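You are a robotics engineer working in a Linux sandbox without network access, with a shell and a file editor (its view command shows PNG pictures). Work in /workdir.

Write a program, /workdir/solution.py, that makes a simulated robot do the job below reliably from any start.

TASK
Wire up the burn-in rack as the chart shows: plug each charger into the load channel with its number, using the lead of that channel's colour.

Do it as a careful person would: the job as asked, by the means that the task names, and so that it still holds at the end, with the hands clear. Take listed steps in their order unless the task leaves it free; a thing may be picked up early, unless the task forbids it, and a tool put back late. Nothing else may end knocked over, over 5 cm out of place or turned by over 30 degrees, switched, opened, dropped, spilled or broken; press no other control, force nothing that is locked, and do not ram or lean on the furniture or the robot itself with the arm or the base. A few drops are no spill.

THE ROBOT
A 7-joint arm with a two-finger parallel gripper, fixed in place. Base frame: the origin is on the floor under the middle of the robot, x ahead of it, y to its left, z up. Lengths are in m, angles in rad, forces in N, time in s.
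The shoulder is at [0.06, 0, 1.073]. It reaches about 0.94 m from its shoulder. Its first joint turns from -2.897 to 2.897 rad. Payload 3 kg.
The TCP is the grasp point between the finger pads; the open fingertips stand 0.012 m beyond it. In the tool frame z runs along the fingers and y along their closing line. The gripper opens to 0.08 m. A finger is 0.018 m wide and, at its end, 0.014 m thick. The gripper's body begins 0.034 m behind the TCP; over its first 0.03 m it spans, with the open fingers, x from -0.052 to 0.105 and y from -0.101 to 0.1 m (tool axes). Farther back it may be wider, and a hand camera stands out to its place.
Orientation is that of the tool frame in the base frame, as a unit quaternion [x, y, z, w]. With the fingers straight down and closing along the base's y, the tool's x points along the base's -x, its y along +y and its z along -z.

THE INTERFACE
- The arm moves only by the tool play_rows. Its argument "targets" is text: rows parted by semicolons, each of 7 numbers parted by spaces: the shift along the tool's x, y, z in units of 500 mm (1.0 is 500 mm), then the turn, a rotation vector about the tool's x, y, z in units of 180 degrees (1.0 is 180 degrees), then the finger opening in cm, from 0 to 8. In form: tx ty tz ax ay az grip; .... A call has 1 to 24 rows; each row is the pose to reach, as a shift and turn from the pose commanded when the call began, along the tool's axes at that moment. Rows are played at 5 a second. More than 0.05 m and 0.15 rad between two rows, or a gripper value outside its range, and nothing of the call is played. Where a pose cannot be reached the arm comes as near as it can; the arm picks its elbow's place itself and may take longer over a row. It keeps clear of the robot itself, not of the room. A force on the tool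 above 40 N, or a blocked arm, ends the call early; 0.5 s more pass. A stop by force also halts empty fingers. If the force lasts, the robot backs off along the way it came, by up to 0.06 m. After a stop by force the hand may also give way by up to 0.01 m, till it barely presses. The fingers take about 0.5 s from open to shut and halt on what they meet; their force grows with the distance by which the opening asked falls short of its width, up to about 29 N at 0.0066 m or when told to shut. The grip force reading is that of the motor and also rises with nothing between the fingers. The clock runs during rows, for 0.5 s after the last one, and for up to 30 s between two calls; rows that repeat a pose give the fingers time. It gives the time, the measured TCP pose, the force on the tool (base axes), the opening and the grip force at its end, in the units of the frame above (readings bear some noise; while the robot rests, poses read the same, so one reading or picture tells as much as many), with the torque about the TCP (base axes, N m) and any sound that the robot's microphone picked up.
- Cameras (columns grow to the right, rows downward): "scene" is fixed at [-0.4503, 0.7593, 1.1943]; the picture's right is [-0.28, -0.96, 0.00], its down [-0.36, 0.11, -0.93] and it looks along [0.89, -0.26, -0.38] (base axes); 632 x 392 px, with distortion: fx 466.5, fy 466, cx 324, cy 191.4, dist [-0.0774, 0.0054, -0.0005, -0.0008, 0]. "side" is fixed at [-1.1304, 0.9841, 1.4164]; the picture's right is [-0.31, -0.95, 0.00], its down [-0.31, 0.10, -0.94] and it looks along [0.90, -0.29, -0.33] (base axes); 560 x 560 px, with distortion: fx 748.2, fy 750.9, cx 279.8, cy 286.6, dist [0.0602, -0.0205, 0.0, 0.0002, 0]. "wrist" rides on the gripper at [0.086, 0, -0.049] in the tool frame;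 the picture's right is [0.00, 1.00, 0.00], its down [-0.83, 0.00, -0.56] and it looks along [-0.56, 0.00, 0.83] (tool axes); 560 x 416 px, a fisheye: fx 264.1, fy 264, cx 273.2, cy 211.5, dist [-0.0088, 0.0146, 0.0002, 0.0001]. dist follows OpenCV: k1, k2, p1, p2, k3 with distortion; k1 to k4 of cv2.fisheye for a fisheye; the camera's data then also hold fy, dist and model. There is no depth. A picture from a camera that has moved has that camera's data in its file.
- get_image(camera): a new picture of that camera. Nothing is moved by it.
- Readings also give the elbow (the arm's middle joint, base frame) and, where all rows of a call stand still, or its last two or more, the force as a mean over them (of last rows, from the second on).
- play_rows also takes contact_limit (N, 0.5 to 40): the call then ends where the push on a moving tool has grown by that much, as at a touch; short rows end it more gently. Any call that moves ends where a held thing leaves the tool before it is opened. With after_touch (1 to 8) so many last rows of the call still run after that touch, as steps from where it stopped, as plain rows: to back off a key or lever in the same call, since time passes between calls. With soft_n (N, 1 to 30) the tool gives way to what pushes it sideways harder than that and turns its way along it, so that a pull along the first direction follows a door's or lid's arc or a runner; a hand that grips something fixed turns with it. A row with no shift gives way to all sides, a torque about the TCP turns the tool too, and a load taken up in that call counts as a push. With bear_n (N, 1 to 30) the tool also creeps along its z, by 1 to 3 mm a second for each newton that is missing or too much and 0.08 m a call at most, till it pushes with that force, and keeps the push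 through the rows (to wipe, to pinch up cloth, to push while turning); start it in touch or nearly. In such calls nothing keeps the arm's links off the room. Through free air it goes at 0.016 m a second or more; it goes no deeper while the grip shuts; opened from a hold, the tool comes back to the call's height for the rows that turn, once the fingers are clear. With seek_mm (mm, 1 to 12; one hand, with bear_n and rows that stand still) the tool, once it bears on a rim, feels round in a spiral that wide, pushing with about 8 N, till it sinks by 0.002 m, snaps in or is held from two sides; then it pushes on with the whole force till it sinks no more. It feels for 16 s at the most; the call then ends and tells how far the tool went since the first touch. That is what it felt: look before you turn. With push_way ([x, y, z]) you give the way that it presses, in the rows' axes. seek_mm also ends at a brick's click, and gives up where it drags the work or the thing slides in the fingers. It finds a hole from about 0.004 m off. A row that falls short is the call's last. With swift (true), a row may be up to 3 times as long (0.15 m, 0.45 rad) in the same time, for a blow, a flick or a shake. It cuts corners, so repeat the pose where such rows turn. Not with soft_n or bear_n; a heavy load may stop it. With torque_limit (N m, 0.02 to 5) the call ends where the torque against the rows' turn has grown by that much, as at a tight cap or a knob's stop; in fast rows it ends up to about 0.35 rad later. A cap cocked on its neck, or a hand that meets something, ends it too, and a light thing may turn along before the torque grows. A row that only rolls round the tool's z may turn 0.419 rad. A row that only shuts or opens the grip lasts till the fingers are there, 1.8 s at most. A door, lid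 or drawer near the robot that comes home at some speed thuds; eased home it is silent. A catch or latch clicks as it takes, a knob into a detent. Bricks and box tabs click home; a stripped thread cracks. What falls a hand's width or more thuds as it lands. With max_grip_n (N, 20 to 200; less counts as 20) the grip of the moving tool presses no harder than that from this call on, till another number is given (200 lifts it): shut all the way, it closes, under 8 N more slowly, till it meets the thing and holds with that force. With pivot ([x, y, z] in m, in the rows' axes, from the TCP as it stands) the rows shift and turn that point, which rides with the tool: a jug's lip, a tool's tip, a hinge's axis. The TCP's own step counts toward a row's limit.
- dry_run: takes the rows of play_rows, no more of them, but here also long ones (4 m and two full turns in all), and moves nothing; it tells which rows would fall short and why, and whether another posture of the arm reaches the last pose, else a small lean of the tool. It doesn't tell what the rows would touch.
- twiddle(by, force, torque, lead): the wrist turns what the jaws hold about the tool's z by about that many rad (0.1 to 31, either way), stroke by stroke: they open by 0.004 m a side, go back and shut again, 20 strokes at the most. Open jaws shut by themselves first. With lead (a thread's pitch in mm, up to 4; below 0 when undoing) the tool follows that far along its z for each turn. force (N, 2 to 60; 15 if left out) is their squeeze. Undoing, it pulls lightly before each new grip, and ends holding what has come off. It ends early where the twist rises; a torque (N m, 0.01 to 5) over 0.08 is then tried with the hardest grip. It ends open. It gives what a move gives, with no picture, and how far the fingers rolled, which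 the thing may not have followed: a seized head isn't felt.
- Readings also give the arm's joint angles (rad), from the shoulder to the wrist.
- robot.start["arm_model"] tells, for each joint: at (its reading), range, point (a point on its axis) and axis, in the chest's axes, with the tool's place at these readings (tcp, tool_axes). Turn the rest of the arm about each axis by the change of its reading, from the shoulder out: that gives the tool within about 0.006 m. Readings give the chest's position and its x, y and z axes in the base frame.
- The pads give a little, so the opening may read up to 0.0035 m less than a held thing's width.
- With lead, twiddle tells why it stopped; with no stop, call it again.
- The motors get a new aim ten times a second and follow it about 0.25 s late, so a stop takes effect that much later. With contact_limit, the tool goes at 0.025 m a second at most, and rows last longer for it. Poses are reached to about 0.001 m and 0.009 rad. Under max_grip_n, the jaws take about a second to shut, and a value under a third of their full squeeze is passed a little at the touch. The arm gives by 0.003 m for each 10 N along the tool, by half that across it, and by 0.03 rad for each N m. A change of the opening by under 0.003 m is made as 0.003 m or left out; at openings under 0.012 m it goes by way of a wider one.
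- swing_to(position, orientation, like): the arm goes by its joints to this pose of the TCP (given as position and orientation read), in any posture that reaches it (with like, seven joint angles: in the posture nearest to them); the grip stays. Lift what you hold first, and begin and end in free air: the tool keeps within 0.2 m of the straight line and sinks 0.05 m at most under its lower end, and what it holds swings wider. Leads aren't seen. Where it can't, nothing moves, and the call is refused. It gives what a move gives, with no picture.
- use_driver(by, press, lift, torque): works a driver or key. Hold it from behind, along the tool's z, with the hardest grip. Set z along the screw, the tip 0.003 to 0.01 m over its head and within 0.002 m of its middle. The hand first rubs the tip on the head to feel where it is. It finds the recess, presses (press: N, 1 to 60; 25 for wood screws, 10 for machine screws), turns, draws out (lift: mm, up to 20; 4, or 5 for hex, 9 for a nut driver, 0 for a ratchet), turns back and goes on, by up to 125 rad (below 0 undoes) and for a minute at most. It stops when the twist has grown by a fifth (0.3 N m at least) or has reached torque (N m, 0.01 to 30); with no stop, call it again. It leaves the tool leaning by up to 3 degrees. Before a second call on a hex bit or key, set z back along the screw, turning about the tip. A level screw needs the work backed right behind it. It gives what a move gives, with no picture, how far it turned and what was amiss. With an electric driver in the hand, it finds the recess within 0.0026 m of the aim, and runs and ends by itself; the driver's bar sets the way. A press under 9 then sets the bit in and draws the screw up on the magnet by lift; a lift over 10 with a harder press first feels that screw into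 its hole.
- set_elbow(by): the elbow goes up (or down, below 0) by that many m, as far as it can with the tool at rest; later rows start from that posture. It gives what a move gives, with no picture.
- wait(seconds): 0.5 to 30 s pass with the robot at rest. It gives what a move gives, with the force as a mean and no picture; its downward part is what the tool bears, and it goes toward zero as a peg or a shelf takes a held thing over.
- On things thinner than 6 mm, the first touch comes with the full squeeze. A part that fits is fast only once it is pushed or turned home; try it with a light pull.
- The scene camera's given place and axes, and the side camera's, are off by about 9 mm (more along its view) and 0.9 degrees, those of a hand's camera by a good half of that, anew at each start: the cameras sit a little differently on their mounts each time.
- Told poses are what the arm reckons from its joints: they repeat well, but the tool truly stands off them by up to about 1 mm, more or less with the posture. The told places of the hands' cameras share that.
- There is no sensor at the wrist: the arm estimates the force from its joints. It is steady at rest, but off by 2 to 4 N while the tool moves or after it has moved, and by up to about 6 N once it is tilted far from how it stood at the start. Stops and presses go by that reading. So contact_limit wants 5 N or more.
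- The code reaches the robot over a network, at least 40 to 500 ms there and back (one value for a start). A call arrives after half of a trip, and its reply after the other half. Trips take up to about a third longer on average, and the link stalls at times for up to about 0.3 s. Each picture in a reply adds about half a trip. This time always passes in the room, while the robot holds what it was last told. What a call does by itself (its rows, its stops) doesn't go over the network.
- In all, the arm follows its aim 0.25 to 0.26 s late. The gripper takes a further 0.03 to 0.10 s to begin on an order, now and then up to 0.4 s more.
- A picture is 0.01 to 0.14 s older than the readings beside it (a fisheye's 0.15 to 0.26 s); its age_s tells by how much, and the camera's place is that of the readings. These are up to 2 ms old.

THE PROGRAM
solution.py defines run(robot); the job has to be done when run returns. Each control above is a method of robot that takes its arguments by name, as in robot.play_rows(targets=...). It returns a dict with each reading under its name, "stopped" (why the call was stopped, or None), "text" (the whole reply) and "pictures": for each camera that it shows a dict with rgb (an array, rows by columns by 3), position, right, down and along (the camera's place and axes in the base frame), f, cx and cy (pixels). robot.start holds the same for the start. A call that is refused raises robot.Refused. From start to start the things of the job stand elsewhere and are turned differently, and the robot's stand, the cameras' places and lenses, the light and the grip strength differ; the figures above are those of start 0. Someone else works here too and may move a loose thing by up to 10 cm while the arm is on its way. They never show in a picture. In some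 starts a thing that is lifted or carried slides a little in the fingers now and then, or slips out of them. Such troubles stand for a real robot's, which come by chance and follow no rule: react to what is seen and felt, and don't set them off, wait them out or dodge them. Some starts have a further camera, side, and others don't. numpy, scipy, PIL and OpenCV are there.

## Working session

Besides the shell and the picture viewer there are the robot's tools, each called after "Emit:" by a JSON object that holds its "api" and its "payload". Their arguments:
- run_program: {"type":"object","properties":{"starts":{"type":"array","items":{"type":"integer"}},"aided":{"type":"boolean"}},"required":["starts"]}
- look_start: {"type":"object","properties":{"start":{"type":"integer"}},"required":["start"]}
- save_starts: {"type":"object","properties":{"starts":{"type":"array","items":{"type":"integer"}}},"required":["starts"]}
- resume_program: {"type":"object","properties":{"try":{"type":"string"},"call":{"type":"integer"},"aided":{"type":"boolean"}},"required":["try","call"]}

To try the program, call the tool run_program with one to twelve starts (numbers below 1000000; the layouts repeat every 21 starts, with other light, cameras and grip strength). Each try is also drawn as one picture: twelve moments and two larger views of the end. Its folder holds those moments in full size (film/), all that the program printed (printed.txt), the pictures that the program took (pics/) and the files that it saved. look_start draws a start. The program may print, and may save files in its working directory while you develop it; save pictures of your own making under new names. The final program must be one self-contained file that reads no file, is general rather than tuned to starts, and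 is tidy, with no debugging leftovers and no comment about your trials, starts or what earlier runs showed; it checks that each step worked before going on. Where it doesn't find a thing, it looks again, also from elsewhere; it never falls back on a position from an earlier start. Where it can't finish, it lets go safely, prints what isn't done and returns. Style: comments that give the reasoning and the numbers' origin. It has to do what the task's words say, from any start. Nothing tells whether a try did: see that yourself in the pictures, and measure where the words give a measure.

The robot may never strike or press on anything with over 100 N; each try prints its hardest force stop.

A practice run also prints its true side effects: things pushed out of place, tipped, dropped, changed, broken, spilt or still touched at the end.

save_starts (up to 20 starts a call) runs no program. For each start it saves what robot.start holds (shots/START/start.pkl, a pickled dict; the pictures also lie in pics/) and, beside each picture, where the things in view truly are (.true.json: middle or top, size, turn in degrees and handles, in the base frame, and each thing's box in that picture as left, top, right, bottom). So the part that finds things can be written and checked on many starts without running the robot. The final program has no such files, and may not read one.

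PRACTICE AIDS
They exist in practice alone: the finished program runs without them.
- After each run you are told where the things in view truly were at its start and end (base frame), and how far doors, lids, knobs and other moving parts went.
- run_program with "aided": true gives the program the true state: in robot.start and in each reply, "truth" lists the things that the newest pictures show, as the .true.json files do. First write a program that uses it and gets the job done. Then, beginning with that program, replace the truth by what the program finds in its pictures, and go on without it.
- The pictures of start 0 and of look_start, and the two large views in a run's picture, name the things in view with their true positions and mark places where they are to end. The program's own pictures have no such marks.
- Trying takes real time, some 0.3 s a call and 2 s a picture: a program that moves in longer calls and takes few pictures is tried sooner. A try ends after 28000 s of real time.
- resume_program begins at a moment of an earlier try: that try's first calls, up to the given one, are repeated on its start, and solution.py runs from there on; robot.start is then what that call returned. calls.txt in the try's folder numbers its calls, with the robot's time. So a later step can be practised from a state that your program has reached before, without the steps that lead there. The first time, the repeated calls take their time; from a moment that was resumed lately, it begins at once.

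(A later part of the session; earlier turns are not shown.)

```bash
cd /workdir && sed -n 1,270p src/h_job.py
```

```text
# ---------------------------------------------------------------- the job

# At TRAVEL_H the fingertips pass over the wired cords; at HANG_H a whole lead hangs clear of the table.
TRAVEL_H, HOVER_H, HANG_H = 0.14, 0.085, 0.36
# What the opening may read on a flat plug, a barrel plug (flat-on to edge-on) and a cord; the pads give 0.9 mm.
HELD_WIDTH, CORD_WIDTH = ((0.0145, 0.0160), (0.0090, 0.0155)), (0.0007, 0.0040)
# Plugs that are home show a gap of -1 mm, give or take 0.6 mm.
HOME_GAP = 0.0004
# Eight leads take 8 to 12 steps; the rest is for second tries.
MOST_STEPS = 60


def in_loop(at, channel):
    """Whether a plug there would be hemmed in by this channel's cord, which ends as a loop 0.045 to
    either side of its socket and 0.085 out from the bank; the rest is room for the fingers."""
    return -0.075 < at[0] - CHANNEL_U[channel] < 0.06 and at[1] > -0.105


def nearest(sheets, at):
    return min(sheets, key=lambda sheet: abs(sheet.eye[0] - at[0]))


class Job:
    def __init__(self, arm, rack):
        self.arm, self.rack = arm, rack
        self.seated = np.zeros((8, 2), bool)
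        self.setbacks = np.zeros(8, int)
        self.reasons = {}
        self.sheets, self.seized = [], []
        # The held plug: its middle in the tool frame, and the hand's tilt that makes it level.
        self.offset, self.level_tilt = np.zeros(3), 0.0

    # -------- places

    def mouth(self, channel, kind):
        """The middle of the port or socket, and the heading into it."""
        face, height = (self.rack.chargers, PORT_H) if kind == FLAT else (self.rack.bank, SOCKET_H)
        return face.out((CHANNEL_U[channel], 0, height)), face.yaw - np.pi / 2

    def port_stretch(self, channel, kind, tilt):
        mouth, heading = self.mouth(channel, kind)
        return self.arm.stretch(mouth - level(heading) * HOME + UP * 0.01, heading, tilt)

    def hand_fits(self, grip):
        """Whether the hand keeps 4 mm off the rack and the seated barrel plugs. All of these stand on
        the table, so the way straight down is then clear as well."""
        points = grip.at + hand_outline(grip.opening) @ tool_axes(grip.heading, grip.tilt).T
        barrels = [((u - 0.006, -0.045, 0), (u + 0.006, 0, 0.037)) for u in CHANNEL_U[self.seated[:, BARREL]]]
        boxes = np.array([*FIXTURES, UPRIGHT, *barrels])[:, :, None]
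        return np.maximum(boxes[:, 0] - points, points - boxes[:, 1]).max(-1).min() > 0.004

    def best_grip(self, grips, to_insert=None):
        """The cheapest grip that the arm can take, and can also bring to the port of the plug to_insert."""
        arm, options = self.arm, []
        for grip in grips:
            tilt = grip.tilt - (to_insert.pitch if to_insert else 0)
            grip.heading = arm.unwound(grip.at, grip.heading)
            low, high = arm.heading_range(grip.at, WRIST_MARGIN)
            stretch = max(arm.stretch(*grip.station()),
                          self.port_stretch(to_insert.channel, to_insert.kind, tilt) if to_insert else 0)
            if low < grip.heading < high and stretch < FULL_STRETCH:
                # A little tilt keeps the palm off the rack; much of it leaves less of the pads on a plug.
                grip.cost += 2 * abs(tilt - 0.1) + 40 * max(stretch - EASY_STRETCH, 0)
                options.append(grip)
        return next((grip for grip in sorted(options, key=lambda grip: grip.cost) if self.hand_fits(grip)), None)

    def crowding(self, channel, patches, lifted=True):
        """How crowded these patches of the table were at the last scan. The lead's own cord doesn't
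        count, nor do its plugs if it is lifted whole."""
        maps = {sheet: sheet.clutter() for sheet in self.sheets}
        costs = []
        for patch in patches:
            sheet = nearest(self.sheets, patch.reshape(-1, 3).mean(0))
            below, own = sheet.lookup(maps[sheet], patch, 0), sheet.lookup(sheet.owners, patch, BARE) == channel
            costs.append(30 * ((below == LUMP) & ~(own & lifted)).mean() + 8 * ((below == CORD) & ~own).mean())
        return np.array(costs)

    def free_spot(self, plug):
        """A place near the plug where it can lie, pointing at the rack, with room for the fingers."""
        spots = plane(plug.at[0] + np.arange(-0.12, 0.121, 0.01), np.arange(-0.17, -0.055, 0.01), 0.005).reshape(-1, 3)
        spots = spots[(np.linalg.norm(spots - plug.at, axis=1) > 0.04) & (abs(spots[:, 0]) < 0.42)]
        room = plane(np.arange(-0.028, 0.028, 0.001), np.arange(-0.024, 0.024, 0.001), 0)
        costs = [10 * np.linalg.norm(spot - plug.at) + 5 * any(in_loop(spot + 0.02 * AHEAD, k) for k in range(8))
                 + 100 * max(self.arm.stretch(spot + UP * 0.01, 0.0, 0.3) - EASY_STRETCH, 0) for spot in spots]
        return spots[(costs + self.crowding(plug.channel, (spot + room for spot in spots), lifted=False)).argmin()]

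    def free_lane(self, channel):
        """The middle of the clearest lane for a lead, between the wired loops and the table's edge."""
        middles = plane(np.arange(-0.18, 0.181, 0.02), (-0.13, -0.16), 0).reshape(-1, 3)
        room = plane(np.arange(-0.05, 0.05, 0.002), np.arange(-0.03, 0.03, 0.002), 0)
        costs = sum(self.crowding(channel, (middle + (u, 0, 0) + room for middle in middles)) for u in (-0.12, 0, 0.12))
        return middles[(costs + abs(middles[:, 0])).argmin()]

    def free_landing(self, channel):
        """Where a hanging lead's barrel plug is best set down, and what speaks against it. It falls over away
        from the bank, its heading 3.45 give or take 0.2, and 4 more for each metre that it lands to the right
        of its channel; the wrist has to be able to follow. After a setback another side is preferred."""
        arm, shifts = self.arm, np.arange(-0.1, 0.061, 0.01)
        spots = plane(CHANNEL_U[channel] + shifts, -0.177, 0)
        room = plane(np.arange(-0.03, 0.042, 0.001), np.arange(-0.035, 0.035, 0.001), 0)
        costs = 6 * abs(shifts + 0.02 - 0.05 * np.sin(2 * self.setbacks[channel]))
        for i, spot in enumerate(spots):
            heading = arm.unwound(spot, 3.45 + 4 * shifts[i])
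            costs[i] += 3 * abs(heading - np.clip(heading, *arm.heading_range(spot, 0.5)))
        costs += self.crowding(channel, (spot + room for spot in spots))
        return spots[costs.argmin()], costs.min()

    # -------- looking

    def travel(self, at, heading=0.0, tilt=0.0):
        """Go up, across and down, so as not to sweep through cords."""
        arm = self.arm
        height = max(TRAVEL_H, min(arm.at[2], at[2]))
        stations = [(arm.at * (1, 1, 0) + UP * height, arm.heading, arm.tilt)] if arm.at[2] < height - 0.01 else []
        stations += [(at * (1, 1, 0) + UP * height, heading, tilt)] if at[2] < height else []
        if not arm.move(*stations, (at, heading, tilt), hold=2):
            raise Trouble("the hand was stopped on its way")

    def sheet_from(self, station, middle, reach):
        self.travel(*station)
        return Sheet(self.arm.look(), middle, reach)

    def loose(self, channel):
        return tuple(kind for kind in (FLAT, BARREL) if not self.seated[channel, kind])

    def scan(self):
        """Look over the whole table. Gives the loose plugs, by choice from the views most nearly above them."""
        places = np.array([-0.33, -0.11, 0.11, 0.33]) * (1 if self.arm.at[0] < 0 else -1)
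        # After a setback the places differ, so that a misleading view isn't repeated.
        places = places + 0.03 * np.sin(2 * self.setbacks.sum())
        self.arm.grip, found = 0.03, {}
        self.sheets = [self.sheet_from(self.arm.within_reach((u, -0.12, 0.17), 0.0, 0.0), np.array([u, 0]), (0.18, 0.3))
                       for u in places]
        for channel in np.flatnonzero(~self.seated.all(1)):
            costs = {plug: plug.misfit + 0.3 * abs(plug.at[0] - sheet.eye[0])
                     for sheet in self.sheets for plug in sheet.fits(channel, self.loose(channel))}
            found.update({(channel, kind): plug for kind, plug in best_pair(costs, costs.get).items()})
        return found

    def pick_out(self, sheet, channel, kind):
        """The plug on a close view, or None. A barrel plug on edge is as wide as a flat one, and the lead's
        other end may not be in view to tell them apart: so the kind that is expected has an allowance."""
        fits = sheet.fits(channel, self.loose(channel))
        return best_pair(fits, lambda plug: plug.misfit - 0.04 * (plug.kind == kind)).get(kind)

    def look_for(self, channel, kind, near):
        """A view from beside the place; with the one from above it also shows the plug's height."""
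        for side in (1, -1):
            u = near[0] - side * np.copysign(0.07, near[0]) * (-1) ** self.setbacks[channel]
            station = self.arm.within_reach((u, min(near[1] + 0.06, -0.06), 0.15), 0.0, 0.0)
            sheet = self.sheet_from(station, near, 0.15)
            plug = self.pick_out(sheet, channel, kind)
            if plug:
                return sheet, plug
        raise Trouble("its %s plug isn't in sight" % KINDS[kind])

    def look_down(self, grip):
        self.arm.grip = 0.03
        return self.sheet_from(grip.station(HOVER_H - grip.at[2]), grip.at, 0.13)

    def look_at_ports(self, u):
        """From here the camera looks straight down on the sockets, and past the open fingers at the ports."""
        arm = self.arm
        at, heading, tilt = arm.within_reach((u, 0.07, 0.16), 0.0, 0.0)
        if arm.at[2] < TRAVEL_H:  # the cord may have looped up round the fingers: leave it straight upward
            self.travel(arm.at * (1, 1, 0) + UP * 0.21, heading, arm.tilt)
            self.travel(*arm.within_reach(at + UP * 0.04, heading, tilt))
        arm.grip = 0.08
        self.travel(at, heading, tilt)
        view = arm.look()
        self.rack.follow(view)
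        return view

    def gap(self, view, channel, kind):
        return standing_out(view, *self.mouth(channel, kind), channel, kind)

    # -------- handling

    def carry(self, *stations, **options):
        if not self.arm.move(*stations, **options) or self.arm.width < CORD_WIDTH[0]:
            raise Trouble("the hand was stopped, or lost what it held")
        if np.linalg.norm(self.arm.at - stations[-1][0]) > 0.015:
            raise Trouble("the arm fell short")

    def settle(self, *stations):
        """The last station is played twice, which brings the error from 1 mm to 0.3 mm."""
        self.carry(*stations, step=0.02, hold=2)
        self.carry(stations[-1], hold=2)

    def lower(self, station):
        """Go down to a station, the last 14 mm (more than a plug is high) gently. Gives the miss."""
        arm, (at, heading, tilt) = self.arm, station
        self.carry((at + UP * 0.014, heading, tilt), step=0.03, hold=1)
        free = arm.force[2]
        arm.move(station, step=0.002, hold=1, contact_limit=12)
        miss = np.linalg.norm(arm.at - at)
        if arm.force[2] - free > 5:  # the arm gives 0.3 mm per newton along the tool
            arm.shift(UP * (arm.force[2] - free - 2) * 0.0003)
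        return miss

    def shut(self, widths):
        if not self.arm.shift(np.zeros(3), hold=2, grip=0.0) or not widths[0] < self.arm.width < widths[1]:
            raise Trouble("the fingers shut to %.4f m" % self.arm.width)

    def shut_on(self, grip, widths):
        self.arm.grip = grip.opening
        # The estimate of the force can jump in free air, so a stop is given a second try.
        if all(self.lower(grip.station()) > 0.0035 for _ in range(2)):
            raise Trouble("the fingers didn't get down")
        self.shut(widths)

    def note_hold(self, at, pitch=0.0):
        self.offset, self.level_tilt = (at - self.arm.at) @ self.arm.axes * (1, 0, 1), self.arm.tilt - pitch

    def open(self):
        self.arm.shift(np.zeros(3), hold=2, grip=min(self.arm.width + 0.011, 0.03))

    def release(self):
        self.open()
        self.arm.shift(UP * 0.06, rows=3)

    def take(self, channel, kind, near, to_insert=True):
        """Grip a loose plug. A flat one that can't be gripped as it lies is drawn to a better place first."""
        for _ in range(4):
            beside, plug = self.look_for(channel, kind, near)
            grip = self.best_grip(plug_grips(beside, plug), to_insert and plug)
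            if grip:
                above = self.look_down(grip)
                now = self.pick_out(above, channel, kind)
                if not now or np.linalg.norm(now.at - plug.at) > 0.008:
                    near = (now or plug).at
                    continue
                plug = fit_plug([beside, above], now)
                grip = self.best_grip(plug_grips(above, plug), to_insert and plug)
            if grip:
                self.shut_on(grip, HELD_WIDTH[kind])
                self.note_hold(plug.at, plug.pitch)
                return plug
            if kind == BARREL:
                break
            near = self.drag(beside, plug)
        raise Trouble("its %s plug can't be gripped" % KINDS[kind])

    def choose(self, grips_on, sheets):
        """The best of the grips that grips_on finds on these sheets, chosen again from right above it."""
        for closer in (True, False):
            grip = self.best_grip(grip for sheet in sheets for grip in grips_on(sheet))
            if not grip:
                raise Trouble("there is no room to grip its lead")
            sheets = [self.look_down(grip)] if closer else []
        return grip

    def drag(self, sheet, plug):
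        """Draw a plug to a free spot by the cord behind it. Gives that spot."""
        grip = self.choose(lambda seen: cord_grips(seen, plug.channel, seen.trace(plug, 0.11)[4::2], [plug.at]), [sheet])
        self.shut_on(grip, CORD_WIDTH)
        spot = self.free_spot(plug)
        goal = spot - AHEAD * np.linalg.norm((plug.at - grip.at)[:2])
        goal[1], goal[2] = max(goal[1], -0.21), grip.at[2]
        self.carry(grip.station(0.015), (goal + UP * 0.015, 0.0, grip.tilt), step=0.012)
        self.lower((goal + UP * CORD_THICK, 0.0, grip.tilt))
        self.release()
        return spot

    def seize(self, channel):
        """Grip a lead by whatever part can be had; by choice not where that was tried before."""
        def grips_on(sheet):
            for grip in lead_grips(sheet, channel):
                grip.cost += 10 * abs(grip.at[0] - sheet.middle[0])
                grip.cost += 4 * sum(np.linalg.norm(grip.at - at) < 0.015 for at in self.seized)
```

```bash
cd /workdir && sed -n 270,520p src/h_job.py; cat src/z_dev.py; cat brief.sh
```

```text
                grip.cost += 4 * sum(np.linalg.norm(grip.at - at) < 0.015 for at in self.seized)
                yield grip

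        grip = self.choose(grips_on, self.sheets)
        self.seized.append(grip.at)
        self.shut_on(grip, (CORD_WIDTH[0], grip.opening))
        self.note_hold(self.arm.at * (1, 1, 0) + UP * 0.005)

    def put_down(self, spot, heading):
        """Lay the held plug level on the table, or on a cord that may be there."""
        arm, tilt = self.arm, self.level_tilt
        at = spot * (1, 1, 0) + UP * 0.008 - tool_axes(heading, tilt) @ self.offset
        height = UP * max(arm.at[2], 0.04)
        self.carry((arm.at * (1, 1, 0) + height, arm.heading, arm.tilt), (at * (1, 1, 0) + height, heading, tilt),
                   step=0.015)
        self.lower((at, heading, tilt))
        self.release()

    def hang(self, over, heading):
        """Lift the held lead till it hangs free, and bring it over a point of the table."""
        arm, tilt = self.arm, self.level_tilt
        self.carry((arm.at + UP * 0.03, arm.heading, arm.tilt),
                   arm.within_reach((arm.at[0], -0.13, HANG_H), 0.0, tilt), step=0.025)
        self.carry(arm.within_reach((over[0], over[1], HANG_H), heading, tilt), step=0.025, hold=3)

    def lay_out(self, channel):
        """Lay the held lead along a free lane, to the left and to the right by turns. Untwisted like
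        this, its cord also tips over a flat plug that stood on edge."""
        middle, heading = self.free_lane(channel), np.pi / 2 * (-1) ** self.setbacks[channel]
        self.hang(middle - 0.08 * level(heading), heading)
        at, heading, tilt = self.arm.within_reach(middle + 0.12 * level(heading) + UP * 0.04, heading, self.level_tilt)
        self.carry((at, heading, tilt), step=0.015)
        self.put_down(at, heading)

    # -------- plugging

    def seat_grip(self, channel, kind):
        """The grip on a plug that sits in its port: 5 mm behind its middle, in case it isn't quite home."""
        mouth, heading = self.mouth(channel, kind)
        tilt = next((tilt for tilt in TILTS[1:] if self.port_stretch(channel, kind, tilt) < EASY_STRETCH), TILTS[-1])
        return Grip(mouth - level(heading) * (HOME + 0.005), heading, tilt, WIDTH[kind] + 0.014, mouth[2] - 0.004, 0)

    def brushing(self, again):
        """The way to a socket, from the poised place. Cords hang down the bank's face and would be pinched
        under the plug's shoulder: the lead's own up to 0.04 left of its charger, the next one's a pitch
        further right. So the plug comes down between the two and brushes the nearer one aside."""
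        between = np.clip(self.rack.chargers.origin[0] + 0.01, -0.02, 0.024)
        side = np.copysign(0.016, -between) * (-1) ** again
        return [(between, -0.015, 0.07), (between, -0.004, 0), (side, -0.001, 0)]

    def push_home(self, channel, kind, lead_in):
        """Bring the held plug before its port and push it in. True if it snapped home, and is let go."""
        arm, (mouth, heading) = self.arm, self.mouth(channel, kind)
        way, tilt = level(heading), self.level_tilt
        poised = (mouth - way * POISED - tool_axes(heading, tilt) @ self.offset, heading, tilt)
        self.settle(*((poised[0] + by, heading, tilt) for by in lead_in), poised)
        push = Push(arm, mouth, heading)
        push.straight(POISED - HOME)
        if not push.home and (push.seek(4) or push.seek(8)):
            push.rock()
        push.ease()
        self.seated[channel, kind] = push.home
        if push.home:
            self.release()
        else:
            self.draw_out()
        return self.seated[channel, kind]

    def draw_out(self):
        """Draw the held plug straight back from its port, and up over the neighbours' cords."""
        arm = self.arm
        self.carry((arm.at - level(arm.heading) * 0.025, arm.heading, arm.tilt), step=0.003)
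        self.carry((arm.at - AHEAD * 0.02 + UP * 0.03, 0.0, arm.tilt), step=0.015)

    def grip_seated(self, channel, kind):
        grip, (mouth, heading) = self.seat_grip(channel, kind), self.mouth(channel, kind)
        self.arm.grip = grip.opening
        self.travel(*grip.station(0.045))
        try:
            self.shut_on(grip, HELD_WIDTH[kind])
        except Trouble:
            self.seated[channel, kind] = self.arm.width > WIDTH[kind] - 0.003
            self.release()
            raise
        self.note_hold(mouth - level(heading) * HOME)

    def unplug(self, channel, kind):
        self.grip_seated(channel, kind)
        self.seated[channel, kind] = False
        self.draw_out()

    def press(self, channel, kind, gap):
        self.grip_seated(channel, kind)
        push = Push(self.arm, *self.mouth(channel, kind))
        push.straight(gap + 0.001)
        push.ease()
        self.release()

    def inspect(self):
        """Look along the rack, two channels at a time. A plug that stands out is pressed home, and one
        that isn't there counts as loose again."""
        self.arm.sounds.clear()
        for pair in np.arange(8).reshape(4, 2):
            view = self.look_at_ports(CHANNEL_U[pair].mean())
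            for channel, kind in itertools.product(pair, (FLAT, BARREL)):
                gap = self.gap(view, channel, kind)
                if self.seated[channel, kind] and gap > (HOME_GAP if kind == FLAT else 2 * HOME_GAP):
                    with contextlib.suppress(Trouble):
                        self.press(channel, kind, min(gap, METAL))

    def plug_flat(self, channel):
        """The lead, held by its flat plug, is set down along its channel: the barrel plug lands near the
        table's edge, pointing away from the bank, with the cord over the bank behind it."""
        (u, face, _), tilt = self.mouth(channel, FLAT)[0], self.level_tilt
        landing, _ = self.free_landing(channel)
        self.hang(landing + AHEAD * 0.037, 0.0)
        self.carry((landing + (0, 0.057, 0.26), 0.0, tilt), ((u, face - 0.065, 0.13), 0.0, tilt), step=0.02)
        if not self.push_home(channel, FLAT, [(0, -0.012, 0)]):
            self.lay_out(channel)
            raise Trouble("its flat plug didn't go in")
        self.plug_barrel(channel, landing)

    def plug_barrel(self, channel, near):
        """The plug is turned round well above the table, so that the cord falls into a loop."""
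        arm, plug = self.arm, self.take(channel, BARREL, near)
        above, heading = np.array([CHANNEL_U[channel], -0.06, 0.11]), arm.heading
        self.carry((arm.at + UP * 0.02, heading, arm.tilt), (above - AHEAD * 0.06, heading, self.level_tilt), step=0.025)
        for attempt in range(3):
            self.carry((above, 0.0, self.level_tilt), hold=2)
            self.rack.follow(arm.look())
            if not self.push_home(channel, BARREL, self.brushing(attempt + self.setbacks[channel])):
                self.carry((above, 0.0, self.level_tilt), step=0.015)
                self.put_down(plug.at + AHEAD * 0.02, heading)
                raise Trouble("its barrel plug didn't go in")
            # A plug snaps 3.5 mm short of home, so it can do so with a cord pinched under it.
            if attempt == 2 or self.gap(self.look_at_ports(above[0]), channel, BARREL) < HOME_GAP * (1 + 2 * attempt):
                break
            self.unplug(channel, BARREL)

    # -------- the steps, and their order

    def wire(self, channel, near):
        self.take(channel, FLAT, near)
        self.plug_flat(channel)

    def move_aside(self, channel, near):
        self.put_down(self.free_spot(self.take(channel, FLAT, near, to_insert=False)), 0.0)

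    def rehang(self, channel):
        """For a barrel plug that can't be had where it lies: start the lead again from its flat plug."""
        self.setbacks[channel] += 1
        self.unplug(channel, FLAT)
        self.plug_flat(channel)

    def lay_anew(self, channel):
        """For a flat plug that can't be had where it lies: lift the lead by any part and lay it out."""
        self.setbacks[channel] += 1
        if self.seated[channel, BARREL]:
            self.unplug(channel, BARREL)
        else:
            self.seize(channel)
        self.lay_out(channel)

    def awkwardness(self, plug, plugs):
        """What speaks against taking this flat plug now: cords across its lead, no room to grip it, or none
        to set its barrel plug down."""
        sheet, crossed = nearest(self.sheets, plug.at), set()
        for end in (plugs.get((plug.channel, kind)) for kind in (FLAT, BARREL)):
            trail = sheet.trace(end, 0.135) if end else []
            owners = [int(sheet.lookup(sheet.owners, at, BARE)) for at, _ in trail]
            crossed |= {owner for owner in owners if owner < BARE and owner != plug.channel}
        grip = self.best_grip(plug_grips(sheet, plug), plug)
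        return 12 * len(crossed) + (grip.cost if grip else 6) + 2 * self.free_landing(plug.channel)[1]

    def next_step(self):
        """The next step, its channel and what else it needs. A lead that is begun or was dropped lies
        across the others' way and comes first, unless it keeps failing; each third try starts it anew."""
        plugs = self.scan()
        left = np.flatnonzero(~self.seated.all(1))
        left = left[self.setbacks[left] // 4 == min(self.setbacks[left] // 4)]
        flats = {}
        for channel in left:
            anew, flat, barrel = self.setbacks[channel] % 3 == 2, *(plugs.get((channel, k)) for k in (FLAT, BARREL))
            if self.seated[channel, FLAT]:
                return (self.plug_barrel, channel, barrel.at) if barrel and not anew else (self.rehang, channel)
            if flat and not anew and not self.seated[channel, BARREL]:
                flats[channel] = flat
            elif self.setbacks[channel]:
                return self.lay_anew, channel
        if not flats:  # the fingers may have hidden the flat plug: look again near the lead's other end
            barrel = plugs.get((left[0], BARREL))
            return (self.wire, left[0], barrel.at) if barrel else (self.lay_anew, left[0])
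        costs = {channel: self.awkwardness(plug, plugs) for channel, plug in flats.items()}
        in_way = {k: [other for other in flats if other != k and in_loop(flats[other].at, k)] for k in flats}
        channel = min(flats, key=lambda k: costs[k] + sum(5 + costs[other] for other in in_way[k]))
        if in_way[channel]:
            channel = min(in_way[channel], key=costs.get)
            return self.move_aside, channel, flats[channel].at
        return self.wire, channel, flats[channel].at

    def let_go(self):
        """Open the hand after a step has failed; what it holds in the air is set down first."""
        arm = self.arm
        if arm.grip == 0 and arm.width > CORD_WIDTH[0] and arm.at[2] > 0.06:
            with contextlib.suppress(Trouble, arm.robot.Refused):
                self.put_down(np.array([np.clip(arm.at[0], -0.3, 0.3), -0.12, 0]), arm.heading)
        self.release()

    def work(self):
        for _ in range(MOST_STEPS):
            channel = None
            try:
                self.arm.unwind()
                if self.seated.all() or "pop" in self.arm.sounds:
                    self.inspect()
                if self.seated.all():
                    break
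                step, channel, *details = self.next_step()
                step(channel, *details)
            except (Trouble, self.arm.robot.Refused) as trouble:
                if channel is not None:
                    self.setbacks[channel] += 1
                    self.reasons[channel] = trouble
                self.let_go()
        self.arm.move((self.arm.at + UP * 0.05, self.arm.heading, self.arm.tilt), (OVERVIEW, 0.0, 0.0))


def run(robot):
    arm = Arm(robot)
    try:
        job = Job(arm, survey(arm))
    except (Trouble, robot.Refused) as trouble:
        print("Nothing is wired: %s." % trouble)
        return
    job.work()
    for channel in np.flatnonzero(~job.seated.all(1)):
        print("Channel %d (%s) isn't wired: %s." % (channel + 1, COLOURS[channel],
                                                  job.reasons.get(channel, "no tries were left")))




import pickle, builtins, time
LOG = open('log.txt', 'w')
def fmt(x):
    if isinstance(x, np.ndarray): return np.round(x, 4).tolist()
    if isinstance(x, (float, np.floating)): return round(float(x), 4)
    if isinstance(x, np.integer): return int(x)
    if isinstance(x, Plug): return 'P(%s %s %s h%.2f p%.2f r%.2f m%.2f)' % (COLOURS[x.channel], KINDS[x.kind], fmt(x.at), x.heading, x.pitch, x.roll, x.misfit)
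    if isinstance(x, Grip): return 'G(%s h%.2f t%.2f o%.4f f%.4f c%.2f)' % (fmt(x.at), x.heading, x.tilt, x.opening, x.floor, x.cost)
    if isinstance(x, (Sheet, View)): return 'S'
    if isinstance(x, (tuple, list)): return [fmt(y) for y in x]
    if isinstance(x, dict): return {str(fmt(k)): fmt(v) for k, v in x.items()}
    if hasattr(x, '__next__') or callable(x): return '-'
    return x
RACK = [None]; DEPTH = [0]; ARM = [None]; COUNT = [0]; TRUTH = [None]; CALLS = [0]
def log(*a):
    builtins.print('  ' * DEPTH[0], *[fmt(x) for x in a], file=LOG, flush=True)
def look(self):
    r = self.listen(self.robot.get_image(camera="wrist")); CALLS[0] += 1
    view = View(r["pictures"]["wrist"], self.width, self.mount).place(self.frame, self.mount)
    self.precise = view.tool_pose(); ARM[0] = self
    pic = dict(view.picture); pic['rgb'] = None
    pic['rgb'] = cv2.imencode('.png', view.rgb)[1]
    pickle.dump(dict(picture=pic, width=self.width, frame=(*self.frame.origin, self.frame.yaw), chargers=tuple(RACK[0].values[10:14]) if RACK[0] else (0,0.1,0,np.pi/2), mount=self.mount, truth=r.get('truth'), at=self.at, time=self.reading['time']), open('w%03d.pkl' % COUNT[0], 'wb'))
    view.index = COUNT[0]; TRUTH[0] = r.get('truth'); log('look w%03d' % COUNT[0], self.at, 't', self.reading['time'])
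    COUNT[0] += 1
    return view
Arm.look = look
SKIP = ('time','position','orientation','wrist_force','mean force','ft_torque','grip_width','finger_force','joint angles','elbow','chest position','chest axes',"joints allow a turn about the tool's z of")
_play = Arm.play
def play(self, poses, **o):
    r = _play(self, poses, **o); CALLS[0] += 1
    ex = [l[:170] for l in self.reading['text'].split('\n') if l.split(':')[0] not in SKIP]
    log('#%d' % CALLS[0], 't%.0f' % self.reading['time'], len(poses), 'at', (self.at * 1000).round(1), 'miss %.1f' % (1000 * np.linalg.norm(self.at - poses[-1][0])), 'h%.2f t%.2f q7 %.2f' % (self.heading, self.tilt, self.reading['joint angles'][6]), 'F', self.force.round(1), 'w', self.width, {k: v for k, v in o.items() if k != 'push_way'} or '', 'Q', np.round(self.reading['joint angles'][:6], 2), *ex)
    return r
Arm.play = play
EVENTS = []
_note = Arm.note
def note(self, r):
    import inspect as I
    _note(self, r)
    if I.stack()[1].function == 'unwind': CALLS[0] += 1; EVENTS.append('swing'); log('SWING', self.at, np.round(r['joint angles'], 2), r['stopped'], r['text'][-200:].replace('\n', ' | '))
Arm.note = note
_pinit = Push.__init__
def pinit(self, arm, mouth, heading):
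    if getattr(arm, 'truthful', None) is None: arm.truthful = 'truth' in arm.robot.start
    if arm.truthful:
        arm.shift(np.zeros(3)); arm.look(); log('POISED', COUNT[0] - 1, JOB[0].offset, JOB[0].level_tilt)
    _pinit(self, arm, mouth, heading)
Push.__init__ = pinit
_fe = Rack.fit_edges
def fe(self, views, spread):
    r = _fe(self, views, spread); log('edges', np.median(r[0]) if len(r[0]) else 9, len(r[1]), (r[0] < 0.6).sum(), 'bank', self.values[14:] - (0, 0, 0, np.pi / 2)); return r
Rack.fit_edges = fe
JOB = [None]; _jinit = Job.__init__
def jinit(self, *a): JOB[0] = self; _jinit(self, *a)
Job.__init__ = jinit
def traced(cls, name, result=True):
    f = getattr(cls, name)
    def g(self, *a, **k):
        log('>', name, *[x for x in a if not isinstance(x, dict)], k or ''); DEPTH[0] += 1
        try: r = f(self, *a, **k)
        except Trouble as t:
            DEPTH[0] -= 1
            if not hasattr(t, 'told'): t.told = 1; log('! TROUBLE', name, t); EVENTS.append('[#%d %s: %s]' % (CALLS[0], name, t))
            raise
        if name in 'drag move_aside rehang lay_anew press unplug'.split(): EVENTS.append(name)
        DEPTH[0] -= 1
        if r is not None and result: log('<', name, r)
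        if name == 'take' and TRUTH[0]:
            for t in TRUTH[0]:
                if t['name'] == '%s %s plug' % (COLOURS[r.channel], KINDS[r.kind]):
                    log('  TRUE err', ((r.at - self.arm.frame.into(t['centre'])) @ r.axes.T * 1000).round(1), 'pitch', r.pitch, np.radians(90 - t['tilt']), 'offset', self.offset)
        return r
    setattr(cls, name, g)
for n in 'free_landing free_spot free_lane scan look_for shut_on take seize choose gap press drag put_down push_home plug_flat plug_barrel move_aside let_go inspect rehang lay_anew lay_out unplug wire'.split():
    if hasattr(Job, n): traced(Job, n)
_survey = survey
def survey(arm):
    RACK[0] = _survey(arm); log('rack', RACK[0].values); return RACK[0]
_run = run
def run(robot):
    t = time.time()
    try: _run(robot)
    finally: builtins.print('sim %.0f real %.0f cpu %.0f' % (ARM[0].reading['time'], time.time() - t, time.process_time()), *EVENTS)
#!/bin/sh
# brief.sh dir from to : the log without the moves that went as planned
sed -n "${2:-1},${3:-9999}p" $1/log.txt | grep -nE "[<>!] |stopped|heard|SWING" | grep -vE "> (take|look_for|free_|choose|scan|shut_on|gap)|< (scan|free|look_for)|TRUE" | sed -e 's/ Q \[[^]]*\]//' -e 's/stopped in row \([0-9]*\): the force on the tool changed.*/TOUCH\1/' -e 's/the tool went since.*first touch//' | cut -c1-${W:-150}
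```

```bash
cd /workdir && ls runs | tail -14 && d=$(ls -d runs/030_start66) && cat $d/printed.txt | cut -c1-3000; grep -nE "^ *(>|!|<) " $d/log.txt | grep -E "TROUBLE|> (wire|rehang|lay_anew|move_aside|plug_barrel|drag|seize|unplug|press|let_go)|< (take|push_home|free_landing)" | cut -c1-140
```

```text
029_start61
029_start62
030_start63
030_start64
030_start65
030_start66
030_start67
030_start68
030_start69
030_start70
030_start71
030_start72
030_start76
030_start81
sim 1557 real 1897 cpu 124 move_aside move_aside swing [#231 take: its barrel plug can't be gripped] [#276 look_for: its flat plug isn't in sight] [#338 look_for: its flat plug isn't in sight] [#350 choose: there is no room to grip its lead] drag swing [#474 look_for: its flat plug isn't in sight] lay_anew swing [#525 take: its flat plug can't be gripped] [#537 choose: there is no room to grip its lead] [#553 shut_on: the fingers shut to 0.0000 m] swing [#567 choose: there is no room to grip its lead] [#583 shut_on: the fingers didn't get down] swing [#602 shut_on: the fingers didn't get down] swing [#620 choose: there is no room to grip its lead] [#632 choose: there is no room to grip its lead] lay_anew swing swing press
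32: < free_landing [[-0.187, -0.177, 0.0], 0.3]
34: < free_landing [[-0.113, -0.177, 0.0], 0.4175]
36: < free_landing [[-0.031, -0.177, 0.0], 0.3978]
38: < free_landing [[0.001, -0.177, 0.0], 0.1568]
40: < free_landing [[0.003, -0.177, 0.0], 0.42]
42: < free_landing [[0.135, -0.177, 0.0], 1.0698]
44: < free_landing [[0.137, -0.177, 0.0], 0.36]
45: > move_aside 3 [-0.2539, -0.0887, 0.0045] 
57:   < take P(blue flat [-0.2537, -0.0884, 0.004] h-0.16 p0.02 r0.00 m0.02)
77: < free_landing [[-0.187, -0.177, 0.0], 0.3]
79: < free_landing [[-0.113, -0.177, 0.0], 0.4222]
81: < free_landing [[-0.031, -0.177, 0.0], 0.4041]
83: < free_landing [[0.001, -0.177, 0.0], 0.1394]
85: < free_landing [[0.003, -0.177, 0.0], 0.42]
87: < free_landing [[0.135, -0.177, 0.0], 1.0634]
89: < free_landing [[0.137, -0.177, 0.0], 0.36]
90: > wire 0 [-0.1548, -0.0888, 0.0045] 
102:   < take P(red flat [-0.1548, -0.0889, 0.0046] h0.02 p0.01 r0.00 m0.03)
105:     < free_landing [[-0.187, -0.177, 0.0], 0.3]
117:     < push_home True
118:     > plug_barrel 0 [-0.187, -0.177, 0.0] 
131:       < take P(red barrel [-0.18, -0.1705, 0.0063] h-2.63 p-0.09 r-0.05 m0.03)
148:       < push_home True
170: < free_landing [[-0.113, -0.177, 0.0], 0.0063]
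172: < free_landing [[-0.111, -0.177, 0.0], 0.4171]
174: < free_landing [[0.001, -0.177, 0.0], 0.1711]
176: < free_landing [[0.003, -0.177, 0.0], 0.42]
178: < free_landing [[0.135, -0.177, 0.0], 1.0634]
180: < free_landing [[0.137, -0.177, 0.0], 0.36]
181: > move_aside 5 [-0.0789, -0.0739, 0.0045] 
193:   < take P(white flat [-0.0789, -0.0738, 0.0035] h0.11 p-0.04 r0.00 m0.03)
213: < free_landing [[-0.133, -0.177, 0.0], 0.12]
215: < free_landing [[-0.041, -0.177, 0.0], 0.4251]
217: < free_landing [[0.001, -0.177, 0.0], 0.2203]
219: < free_landing [[0.003, -0.177, 0.0], 0.42]
221: < free_landing [[0.135, -0.177, 0.0], 1.0746]
223: < free_landing [[0.137, -0.177, 0.0], 0.36]
224: > wire 3 [-0.2942, -0.0903, 0.0045] 
236:   < take P(blue flat [-0.2944, -0.09, 0.0035] h0.05 p0.02 r0.00 m0.02)
239:     < free_landing [[-0.041, -0.177, 0.0], 0.4251]
251:     < push_home True
252:     > plug_barrel 3 [-0.041, -0.177, 0.0] 
265:       < take P(blue barrel [-0.0223, -0.1831, 0.0053] h-2.88 p-0.03 r-0.08 m0.03)
282:       < push_home True
306: < free_landing [[-0.133, -0.177, 0.0], 0.12]
308: < free_landing [[0.001, -0.177, 0.0], 0.2568]
310: < free_landing [[0.003, -0.177, 0.0], 0.42]
312: < free_landing [[0.135, -0.177, 0.0], 1.0603]
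314: < free_landing [[0.137, -0.177, 0.0], 0.36]
315: > wire 2 [0.0454, -0.0784, 0.0045] 
327:   < take P(green flat [0.0451, -0.0783, 0.0048] h0.03 p-0.02 r0.00 m0.02)
330:     < free_landing [[-0.133, -0.177, 0.0], 0.12]
342:     < push_home True
343:     > plug_barrel 2 [-0.133, -0.177, 0.0] 
356:       < take P(green barrel [-0.1441, -0.203, 0.0051] h3.03 p-0.04 r-0.11 m0.04)
373:       < push_home True
395: < free_landing [[-0.039, -0.177, 0.0], 0.6873]
397: < free_landing [[0.083, -0.177, 0.0], 0.5358]
399: < free_landing [[0.105, -0.177, 0.0], 0.2243]
401: < free_landing [[0.137, -0.177, 0.0], 0.36]
402: > wire 4 [0.2013, -0.1583, 0.0045] 
414:   < take P(orange flat [0.2012, -0.1584, 0.0047] h0.12 p-0.03 r0.00 m0.03)
417:     < free_landing [[-0.039, -0.177, 0.0], 0.6873]
429:     < push_home True
430:     > plug_barrel 4 [-0.039, -0.177, 0.0] 
436:       ! TROUBLE take its barrel plug can't be gripped
437: > let_go 
450: > plug_barrel 4 [-0.0283, -0.174, 0.0073] 
463:   < take P(orange barrel [-0.0279, -0.1742, 0.0048] h-3.08 p0.06 r-0.05 m0.04)
480:   < push_home True
502: < free_landing [[0.093, -0.177, 0.0], 0.6997]
504: < free_landing [[0.105, -0.177, 0.0], 0.2243]
506: < free_landing [[0.137, -0.177, 0.0], 0.36]
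507: > wire 7 [-0.2008, -0.2618, 0.0045] 
514:     ! TROUBLE look_for its flat plug isn't in sight
515: > let_go 
529: < free_landing [[-0.175, -0.177, 0.0], 0.0]
531: < free_landing [[0.093, -0.177, 0.0], 0.6937]
533: < free_landing [[0.105, -0.177, 0.0], 0.2243]
535: < free_landing [[0.137, -0.177, 0.0], 0.6328]
536: > wire 1 [-0.3839, 0.0665, 0.0045] 
548:   < take P(yellow flat [-0.3843, 0.0659, 0.0043] h-0.11 p-0.02 r0.00 m0.03)
551:     < free_landing [[-0.175, -0.177, 0.0], 0.0]
563:     < push_home True
564:     > plug_barrel 1 [-0.175, -0.177, 0.0] 
577:       < take P(yellow barrel [-0.1836, -0.1692, 0.0067] h-2.86 p-0.03 r0.23 m0.03)
594:       < push_home True
616: < free_landing [[0.093, -0.177, 0.0], 0.6806]
618: < free_landing [[0.105, -0.177, 0.0], 0.2243]
620: < free_landing [[0.137, -0.177, 0.0], 0.6328]
621: > wire 7 [-0.2398, -0.2622, 0.0045] 
628:     ! TROUBLE look_for its flat plug isn't in sight
629: > let_go 
642: > lay_anew 7 
643:   > seize 7 
647:     ! TROUBLE choose there is no room to grip its lead
648: > let_go 
662: < free_landing [[0.093, -0.177, 0.0], 0.6937]
664: < free_landing [[0.105, -0.177, 0.0], 0.2243]
665: > wire 6 [0.2987, 0.0597, 0.0045] 
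671:     > drag S P(purple flat [0.2989, 0.0603, 0.0045] h-0.16 p0.00 r0.00 m0.03) 
698:   < take P(purple flat [0.2949, -0.0603, 0.0044] h0.02 p-0.01 r0.00 m0.03)
701:     < free_landing [[0.105, -0.177, 0.0], 0.2243]
713:     < push_home True
714:     > plug_barrel 6 [0.105, -0.177, 0.0] 
727:       < take P(purple barrel [0.1168, -0.1707, 0.0047] h-2.78 p-0.03 r0.03 m0.03)
744:       < push_home True
768: < free_landing [[0.093, -0.177, 0.0], 0.7056]
769: > wire 5 [-0.082, -0.1265, 0.0045] 
781:   < take P(white flat [-0.0823, -0.1267, 0.0035] h0.08 p-0.04 r0.00 m0.03)
784:     < free_landing [[0.093, -0.177, 0.0], 0.7056]
796:     < push_home True
797:     > plug_barrel 5 [0.093, -0.177, 0.0] 
810:       < take P(white barrel [0.0855, -0.1773, 0.0052] h-2.77 p-0.07 r0.12 m0.05)
827:       < push_home True
849: < free_landing [[0.137, -0.177, 0.0], 0.6568]
850: > wire 7 [-0.2375, -0.2622, 0.0045] 
857:     ! TROUBLE look_for its flat plug isn't in sight
858: > let_go 
871: > lay_anew 7 
872:   > seize 7 
908: < free_landing [[0.137, -0.177, 0.0], 0.199]
909: > wire 7 [0.4924, 0.0359, 0.0045] 
935:   ! TROUBLE take its flat plug can't be gripped
936: > let_go 
950: < free_landing [[0.137, -0.177, 0.0], 0.6572]
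951: > wire 7 [-0.2255, -0.2617, 0.0045] 
957:     > drag S P(black flat [-0.1493, -0.1358, 0.0045] h1.36 p0.00 r0.00 m0.30) 
959:       ! TROUBLE choose there is no room to grip its lead
960: > let_go 
973: > lay_anew 7 
974:   > seize 7 
984:     ! TROUBLE shut_on the fingers shut to 0.0000 m
985: > let_go 
1001: < free_landing [[0.137, -0.177, 0.0], 0.6339]
1002: > wire 7 [-0.2258, -0.2621, 0.0045] 
1008:     > drag S P(black flat [-0.1455, -0.134, 0.0045] h2.05 p0.00 r0.00 m0.31) 
1010:       ! TROUBLE choose there is no room to grip its lead
1011: > let_go 
1024: > lay_anew 7 
1025:   > seize 7 
1035:     ! TROUBLE shut_on the fingers didn't get down
1036: > let_go 
1051: > lay_anew 7 
1052:   > seize 7 
1063:     ! TROUBLE shut_on the fingers didn't get down
1064: > let_go 
1080: < free_landing [[0.137, -0.177, 0.0], 0.0636]
1081: > wire 7 [-0.206, -0.262, 0.0045] 
1093:     > drag S P(black flat [-0.1355, -0.1289, 0.0045] h-1.46 p0.00 r0.00 m0.33) 
1095:       ! TROUBLE choose there is no room to grip its lead
1096: > let_go 
1110: < free_landing [[0.137, -0.177, 0.0], 0.5254]
1111: > wire 7 [-0.145, -0.1255, 0.0045] 
1117:     > drag S P(black flat [-0.1361, -0.1176, 0.0045] h-1.31 p0.00 r0.00 m0.27) 
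1119:       ! TROUBLE choose there is no room to grip its lead
1120: > let_go 
1133: > lay_anew 7 
1134:   > seize 7 
1170: < free_landing [[0.137, -0.177, 0.0], 0.0625]
1171: > wire 7 [-0.0835, -0.1642, 0.0045] 
1183:   < take P(black flat [-0.0833, -0.1637, 0.0035] h-1.53 p0.01 r0.00 m0.10)
1186:     < free_landing [[0.137, -0.177, 0.0], 0.0625]
1198:     < push_home True
1199:     > plug_barrel 7 [0.137, -0.177, 0.0] 
1211:       < take P(black barrel [0.1211, -0.1006, 0.0063] h1.90 p-0.01 r-0.17 m0.04)
1226:       < push_home True
1296:   > press 7 1 0.0095 
```

```bash
cd /workdir && cat see.py why.py mid.py full.py crop.py fin3.py | head -120; cat dev.py
```

```text
# see.py run:idx ... : picture, and its sheet with the plugs found
exec(open('dev.py').read())
ims=[]
for a in sys.argv[2:]:
    s,w=a.split(':'); v=loadv(f'runs/{sys.argv[1]}_start{s}/w{int(w):03d}.pkl')
    sh=Sheet(v,v.at*(1,1,0)+(v.meta['at']-v.at)*(1,1,0),0.13); ps=[p for c in range(8) for p in sh.plugs(c).values()]
    im=cv2.resize(v.rgb[::-1,::-1,::-1],None,fx=0.7,fy=0.7); d=draw(sh,ps); o=np.zeros((im.shape[0],262,3),np.uint8); o[:d.shape[0],:d.shape[1]]=d[:im.shape[0],:262]
    im=np.hstack([im,o]); cv2.putText(im,a,(2,12),0,.45,(0,255,255),1); ims.append(im)
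    print(a,[(COLOURS[p.channel],p.kind,round(p.misfit,2)) for p in ps])
mont(ims,2,'v/a.png')
# why.py 'run glob' 'pattern' [max]: the last picture before each trouble that matches, rectified and classified
exec(open('dev.py').read())
import re
ims=[]
for d in sorted(glob.glob(sys.argv[1])):
    L=open(d+'/log.txt').read().split('\n'); w=None; at=None; name=''
    for i,l in enumerate(L):
        m=re.search(r'look w(\d+)',l)
        if m: w=int(m.group(1))
        m=re.search(r"< look_for \['S', 'P\((\w+) (\w+) (\[.*?\]) (.*?)\)",l)
        if m: at=np.array(eval(m.group(3))); name=m.group(1)+' '+m.group(2)+' '+m.group(4)
        if re.search(sys.argv[2],l) and at is not None:
            v=loadv(f'{d}/w{w:03d}.pkl'); G=plane(at[0]+np.arange(-0.11,0.11,0.0007),at[1]+np.arange(0.09,-0.09,-0.0007),0.005)
            im=v.sample(G)[0][:,:,::-1].copy()
            cv2.putText(im,'%s w%d L%d %.3f %.3f'%(d[-2:],w,i+1,at[0],at[1]),(2,12),0,.42,(0,255,255),1); cv2.putText(im,name,(2,26),0,.42,(0,255,255),1); cv2.circle(im,(157,128),2,(255,0,255),-1)
            ims.append(im)
print(len(ims)); mont(ims[:int(sys.argv[3]) if len(sys.argv)>3 else 20],4,'v/a.png')
# mid.py dir idx... : the middle of hand pictures
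exec(open('dev.py').read())
ims=[]
for a in sys.argv[1:]:
    if a.startswith('runs'): d=a; continue
    v=loadv(f'{d}/w{int(a):03d}.pkl'); im=cv2.resize(v.rgb[::-1,::-1,::-1][0:270,140:440],None,fx=1.2,fy=1.2,interpolation=cv2.INTER_CUBIC)
    cv2.putText(im,d[-8:]+' '+a,(3,15),0,.5,(0,255,255),1); ims.append(im)
mont(ims,min(4,len(ims)),'v/a.png')
exec(open('dev.py').read())
ims=[]
for a in sys.argv[1:]:
    if a.startswith('runs'): d=a; continue
    v=loadv(f'{d}/w{int(a):03d}.pkl'); im=cv2.resize(v.rgb[::-1,::-1,::-1],None,fx=1.5,fy=1.5,interpolation=cv2.INTER_CUBIC)
    cv2.putText(im,d[-8:]+' '+a,(3,15),0,.5,(0,255,255),1); ims.append(im)
mont(ims,min(2,len(ims)),'v/a.png')
exec(open('dev.py').read())
# crop.py dir idx:u:n ...
ims=[]
for a in sys.argv[1:]:
    if a.startswith('runs'): d=a; continue
    i,u,n=a.split(':'); v=loadv(f'{d}/w{int(i):03d}.pkl'); c=np.array([float(u),float(n),0.005])
    G=c+plane(np.arange(-45,45,.25),np.arange(45,-45,-.25),0)*.001
    im=v.sample(G)[0][:,:,::-1].copy(); cv2.putText(im,d[-8:]+' '+i,(3,15),0,.5,(0,255,255),1); ims.append(im)
mont(ims,min(5,len(ims)),'v/a.png')
# fin3.py dirs... : the closing close-ups, rectified
exec(open('dev.py').read())
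def closing(d):
    L=open(d+'/log.txt').read().split('\n'); I=[i for i,l in enumerate(L) if '> inspect' in l]
    if not I: return None,None
    w=[int(m.group(1)) for x in L[I[-1]:] for m in [re.search(r'look w(\d+)',x)] if m][:4]
    V=[loadv(f'{d}/w{k:03d}.pkl') for k in w]; m=V[0].meta
    r=Rack(V[0].frame); r.adopt(np.array([*m['mount'],*m['frame'],*m['chargers'][:4],0,0,0,np.pi/2])); [r.follow(v) for v in V[:3]]
    return V,r
if __name__=='__main__' and len(sys.argv)>1 and sys.argv[0]=='fin3.py':
  ims=[]
  for d in sys.argv[1:]:
    V,r=closing(d); rows=[]
    if not V: continue
    for kind in (0,1):
        row=[]
        for k in range(8):
            v=V[k//2]
            G=plane(np.arange(-0.016,0.016,0.0004)+CHANNEL_U[k],np.arange(0.008,-0.046,-0.0004),0)
            g=(r.chargers.out(G+UP*(PORT_H+0.0045)),r.bank.out(G+UP*(SOCKET_H+0.0055)))[kind]
            im,seen=v.sample(g); im=im[:,:,::-1].copy(); im[~seen]//=3
            for n in (-0.001,-0.029): y=int((0.008-n)/0.0004); im[y,:12]=im[y,-12:]=(255,0,255)
            row.append(im)
        rows.append(np.hstack(row))
    im=np.vstack(rows); cv2.putText(im,d[-8:],(2,12),0,.45,(0,255,255),1); ims.append(im)
  mont(ims,2,'v/a.png')
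import numpy as np, cv2, pickle, glob, os, sys, time
os.chdir('/workdir')
for f in sorted(glob.glob('src/[a-w]_*.py')): exec(compile(open(f).read(), f, 'exec'))
from mont import mont
Sheet.plugs=lambda s,c,k=(0,1): best_pair(s.fits(c,k))
def loadv(f, frame=None, mount=None):
    d = pickle.load(open(f, 'rb')); p = d['picture']; p['rgb'] = cv2.imdecode(p['rgb'], 1)
    v = View(p, d['width'], d['mount'] if mount is None else mount); v.frame = frame or Frame(*d['frame']); v.mount = d['mount'] if mount is None else mount
    v.place(v.frame, v.mount); v.truth = d['truth']; v.meta = d; v.name = f; v.index=int(f[-7:-4]); return v
def log(*a): print(*[np.round(x, 4).tolist() if isinstance(x, np.ndarray) else round(float(x), 4) if isinstance(x, (float, np.floating)) else x for x in a])

def rundir(s): return sorted(glob.glob(f'runs/01[234]_start{s}'))[-1]
def views(s): return [loadv(f) for f in sorted(glob.glob(rundir(s)+'/w*.pkl'))[-9:]]
def ortho(V,res=0.0015,ur=(-0.52,0.5),nr=(-0.3,0.03),h=0.003):
    G=plane(np.arange(*ur,res),np.arange(nr[1],nr[0],-res),h); out=np.zeros(G.shape,np.uint8); best=np.full(G.shape[:2],9.)
    for v in V:
        im,seen=v.sample(G); d=np.linalg.norm(G-v.at,axis=-1)**2/v.at[2]; m=seen&(d<best); out[m]=im[m]; best[m]=d[m]
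    return out[:,:,::-1].copy()
import json
PAL=np.uint8([(40,40,220),(0,220,240),(60,180,40),(230,90,30),(0,130,255),(255,255,255),(200,40,150),(0,0,0),(150,150,150),(90,70,70)])
def draw(sh,plugs=(),sc=1):
    im=PAL[sh.owners]
    for p in plugs:
        q=sh.cells(p.at+np.array([[-1,-1],[1,-1],[1.6,0],[1,1],[-1,1]])*(BODY_HALF,WIDTH[p.kind]/2)@p.axes[:2])
        cv2.polylines(im,[np.rint(q).astype(np.int32)],True,(255,255,0) if p.kind==0 else (255,0,255),1)
        cv2.putText(im,'',(0,0),0,.3,(0,0,0))
    return im[::-1].copy()
def truths(s,fr):
    tr=json.load(open(glob.glob(f'shots/{s}/pics/*scene*.true.json')[0]))['things']; out={}
    for t in tr:
        w=t['name'].split()
        if w[-1]=='plug':
            h=np.radians(t['yaw']+90)-fr.yaw; out[COLOURS.index(w[0]),KINDS.index(w[1])]=(fr.into(t['centre']),h)
    return out
import re
def scans_of(d):
    L=open(d+'/log.txt').read().split('\n'); out=[]
    for i,l in enumerate(L):
        if '> scan' in l:
            nx=[x for x in L[i+1:i+20] if x.startswith(' >')]
            out.append(([int(m.group(1)) for x in L[i:i+14] for m in [re.search(r'look w(\d+)',x)] if m][:4],nx[0][3:16] if nx else '',[int(re.search(r'push_home (\d) (\d)',L[a]).group(1))*2+int(re.search(r'push_home (\d) (\d)',L[a]).group(2)) for a in range(i) if '> push_home' in L[a] and next((x for x in L[a+1:] if 'push_home' in x),'').strip()=='< push_home True']))
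    return out
class FakeRobot:
    Refused=KeyError
    def __init__(s,k): s.start=pickle.load(open(f'shots/{k%21}/start.pkl','rb'))
def job_at(d,k):
    w,nx,done=scans_of(d)[k]; V=[loadv(f'{d}/w{i:03d}.pkl') for i in w]; m=V[0].meta
    arm=Arm(FakeRobot(int(d.split('start')[1]))); arm.frame=V[0].frame; arm.mount=m['mount']
    rack=Rack(arm.frame); rack.adopt(np.array([*m['mount'],*m['frame'],*m['chargers'][:4],0,0,0,np.pi/2])); job=Job(arm,rack)
    job.seated.reshape(-1)[done]=True
    it=iter(V)
    def sheet_from(station,middle,reach):
        v=next(it); return Sheet(v,np.array([v.meta['at'][0],0]),reach)
    job.sheet_from=sheet_from; job.V=V; job.did=nx
    return job
```

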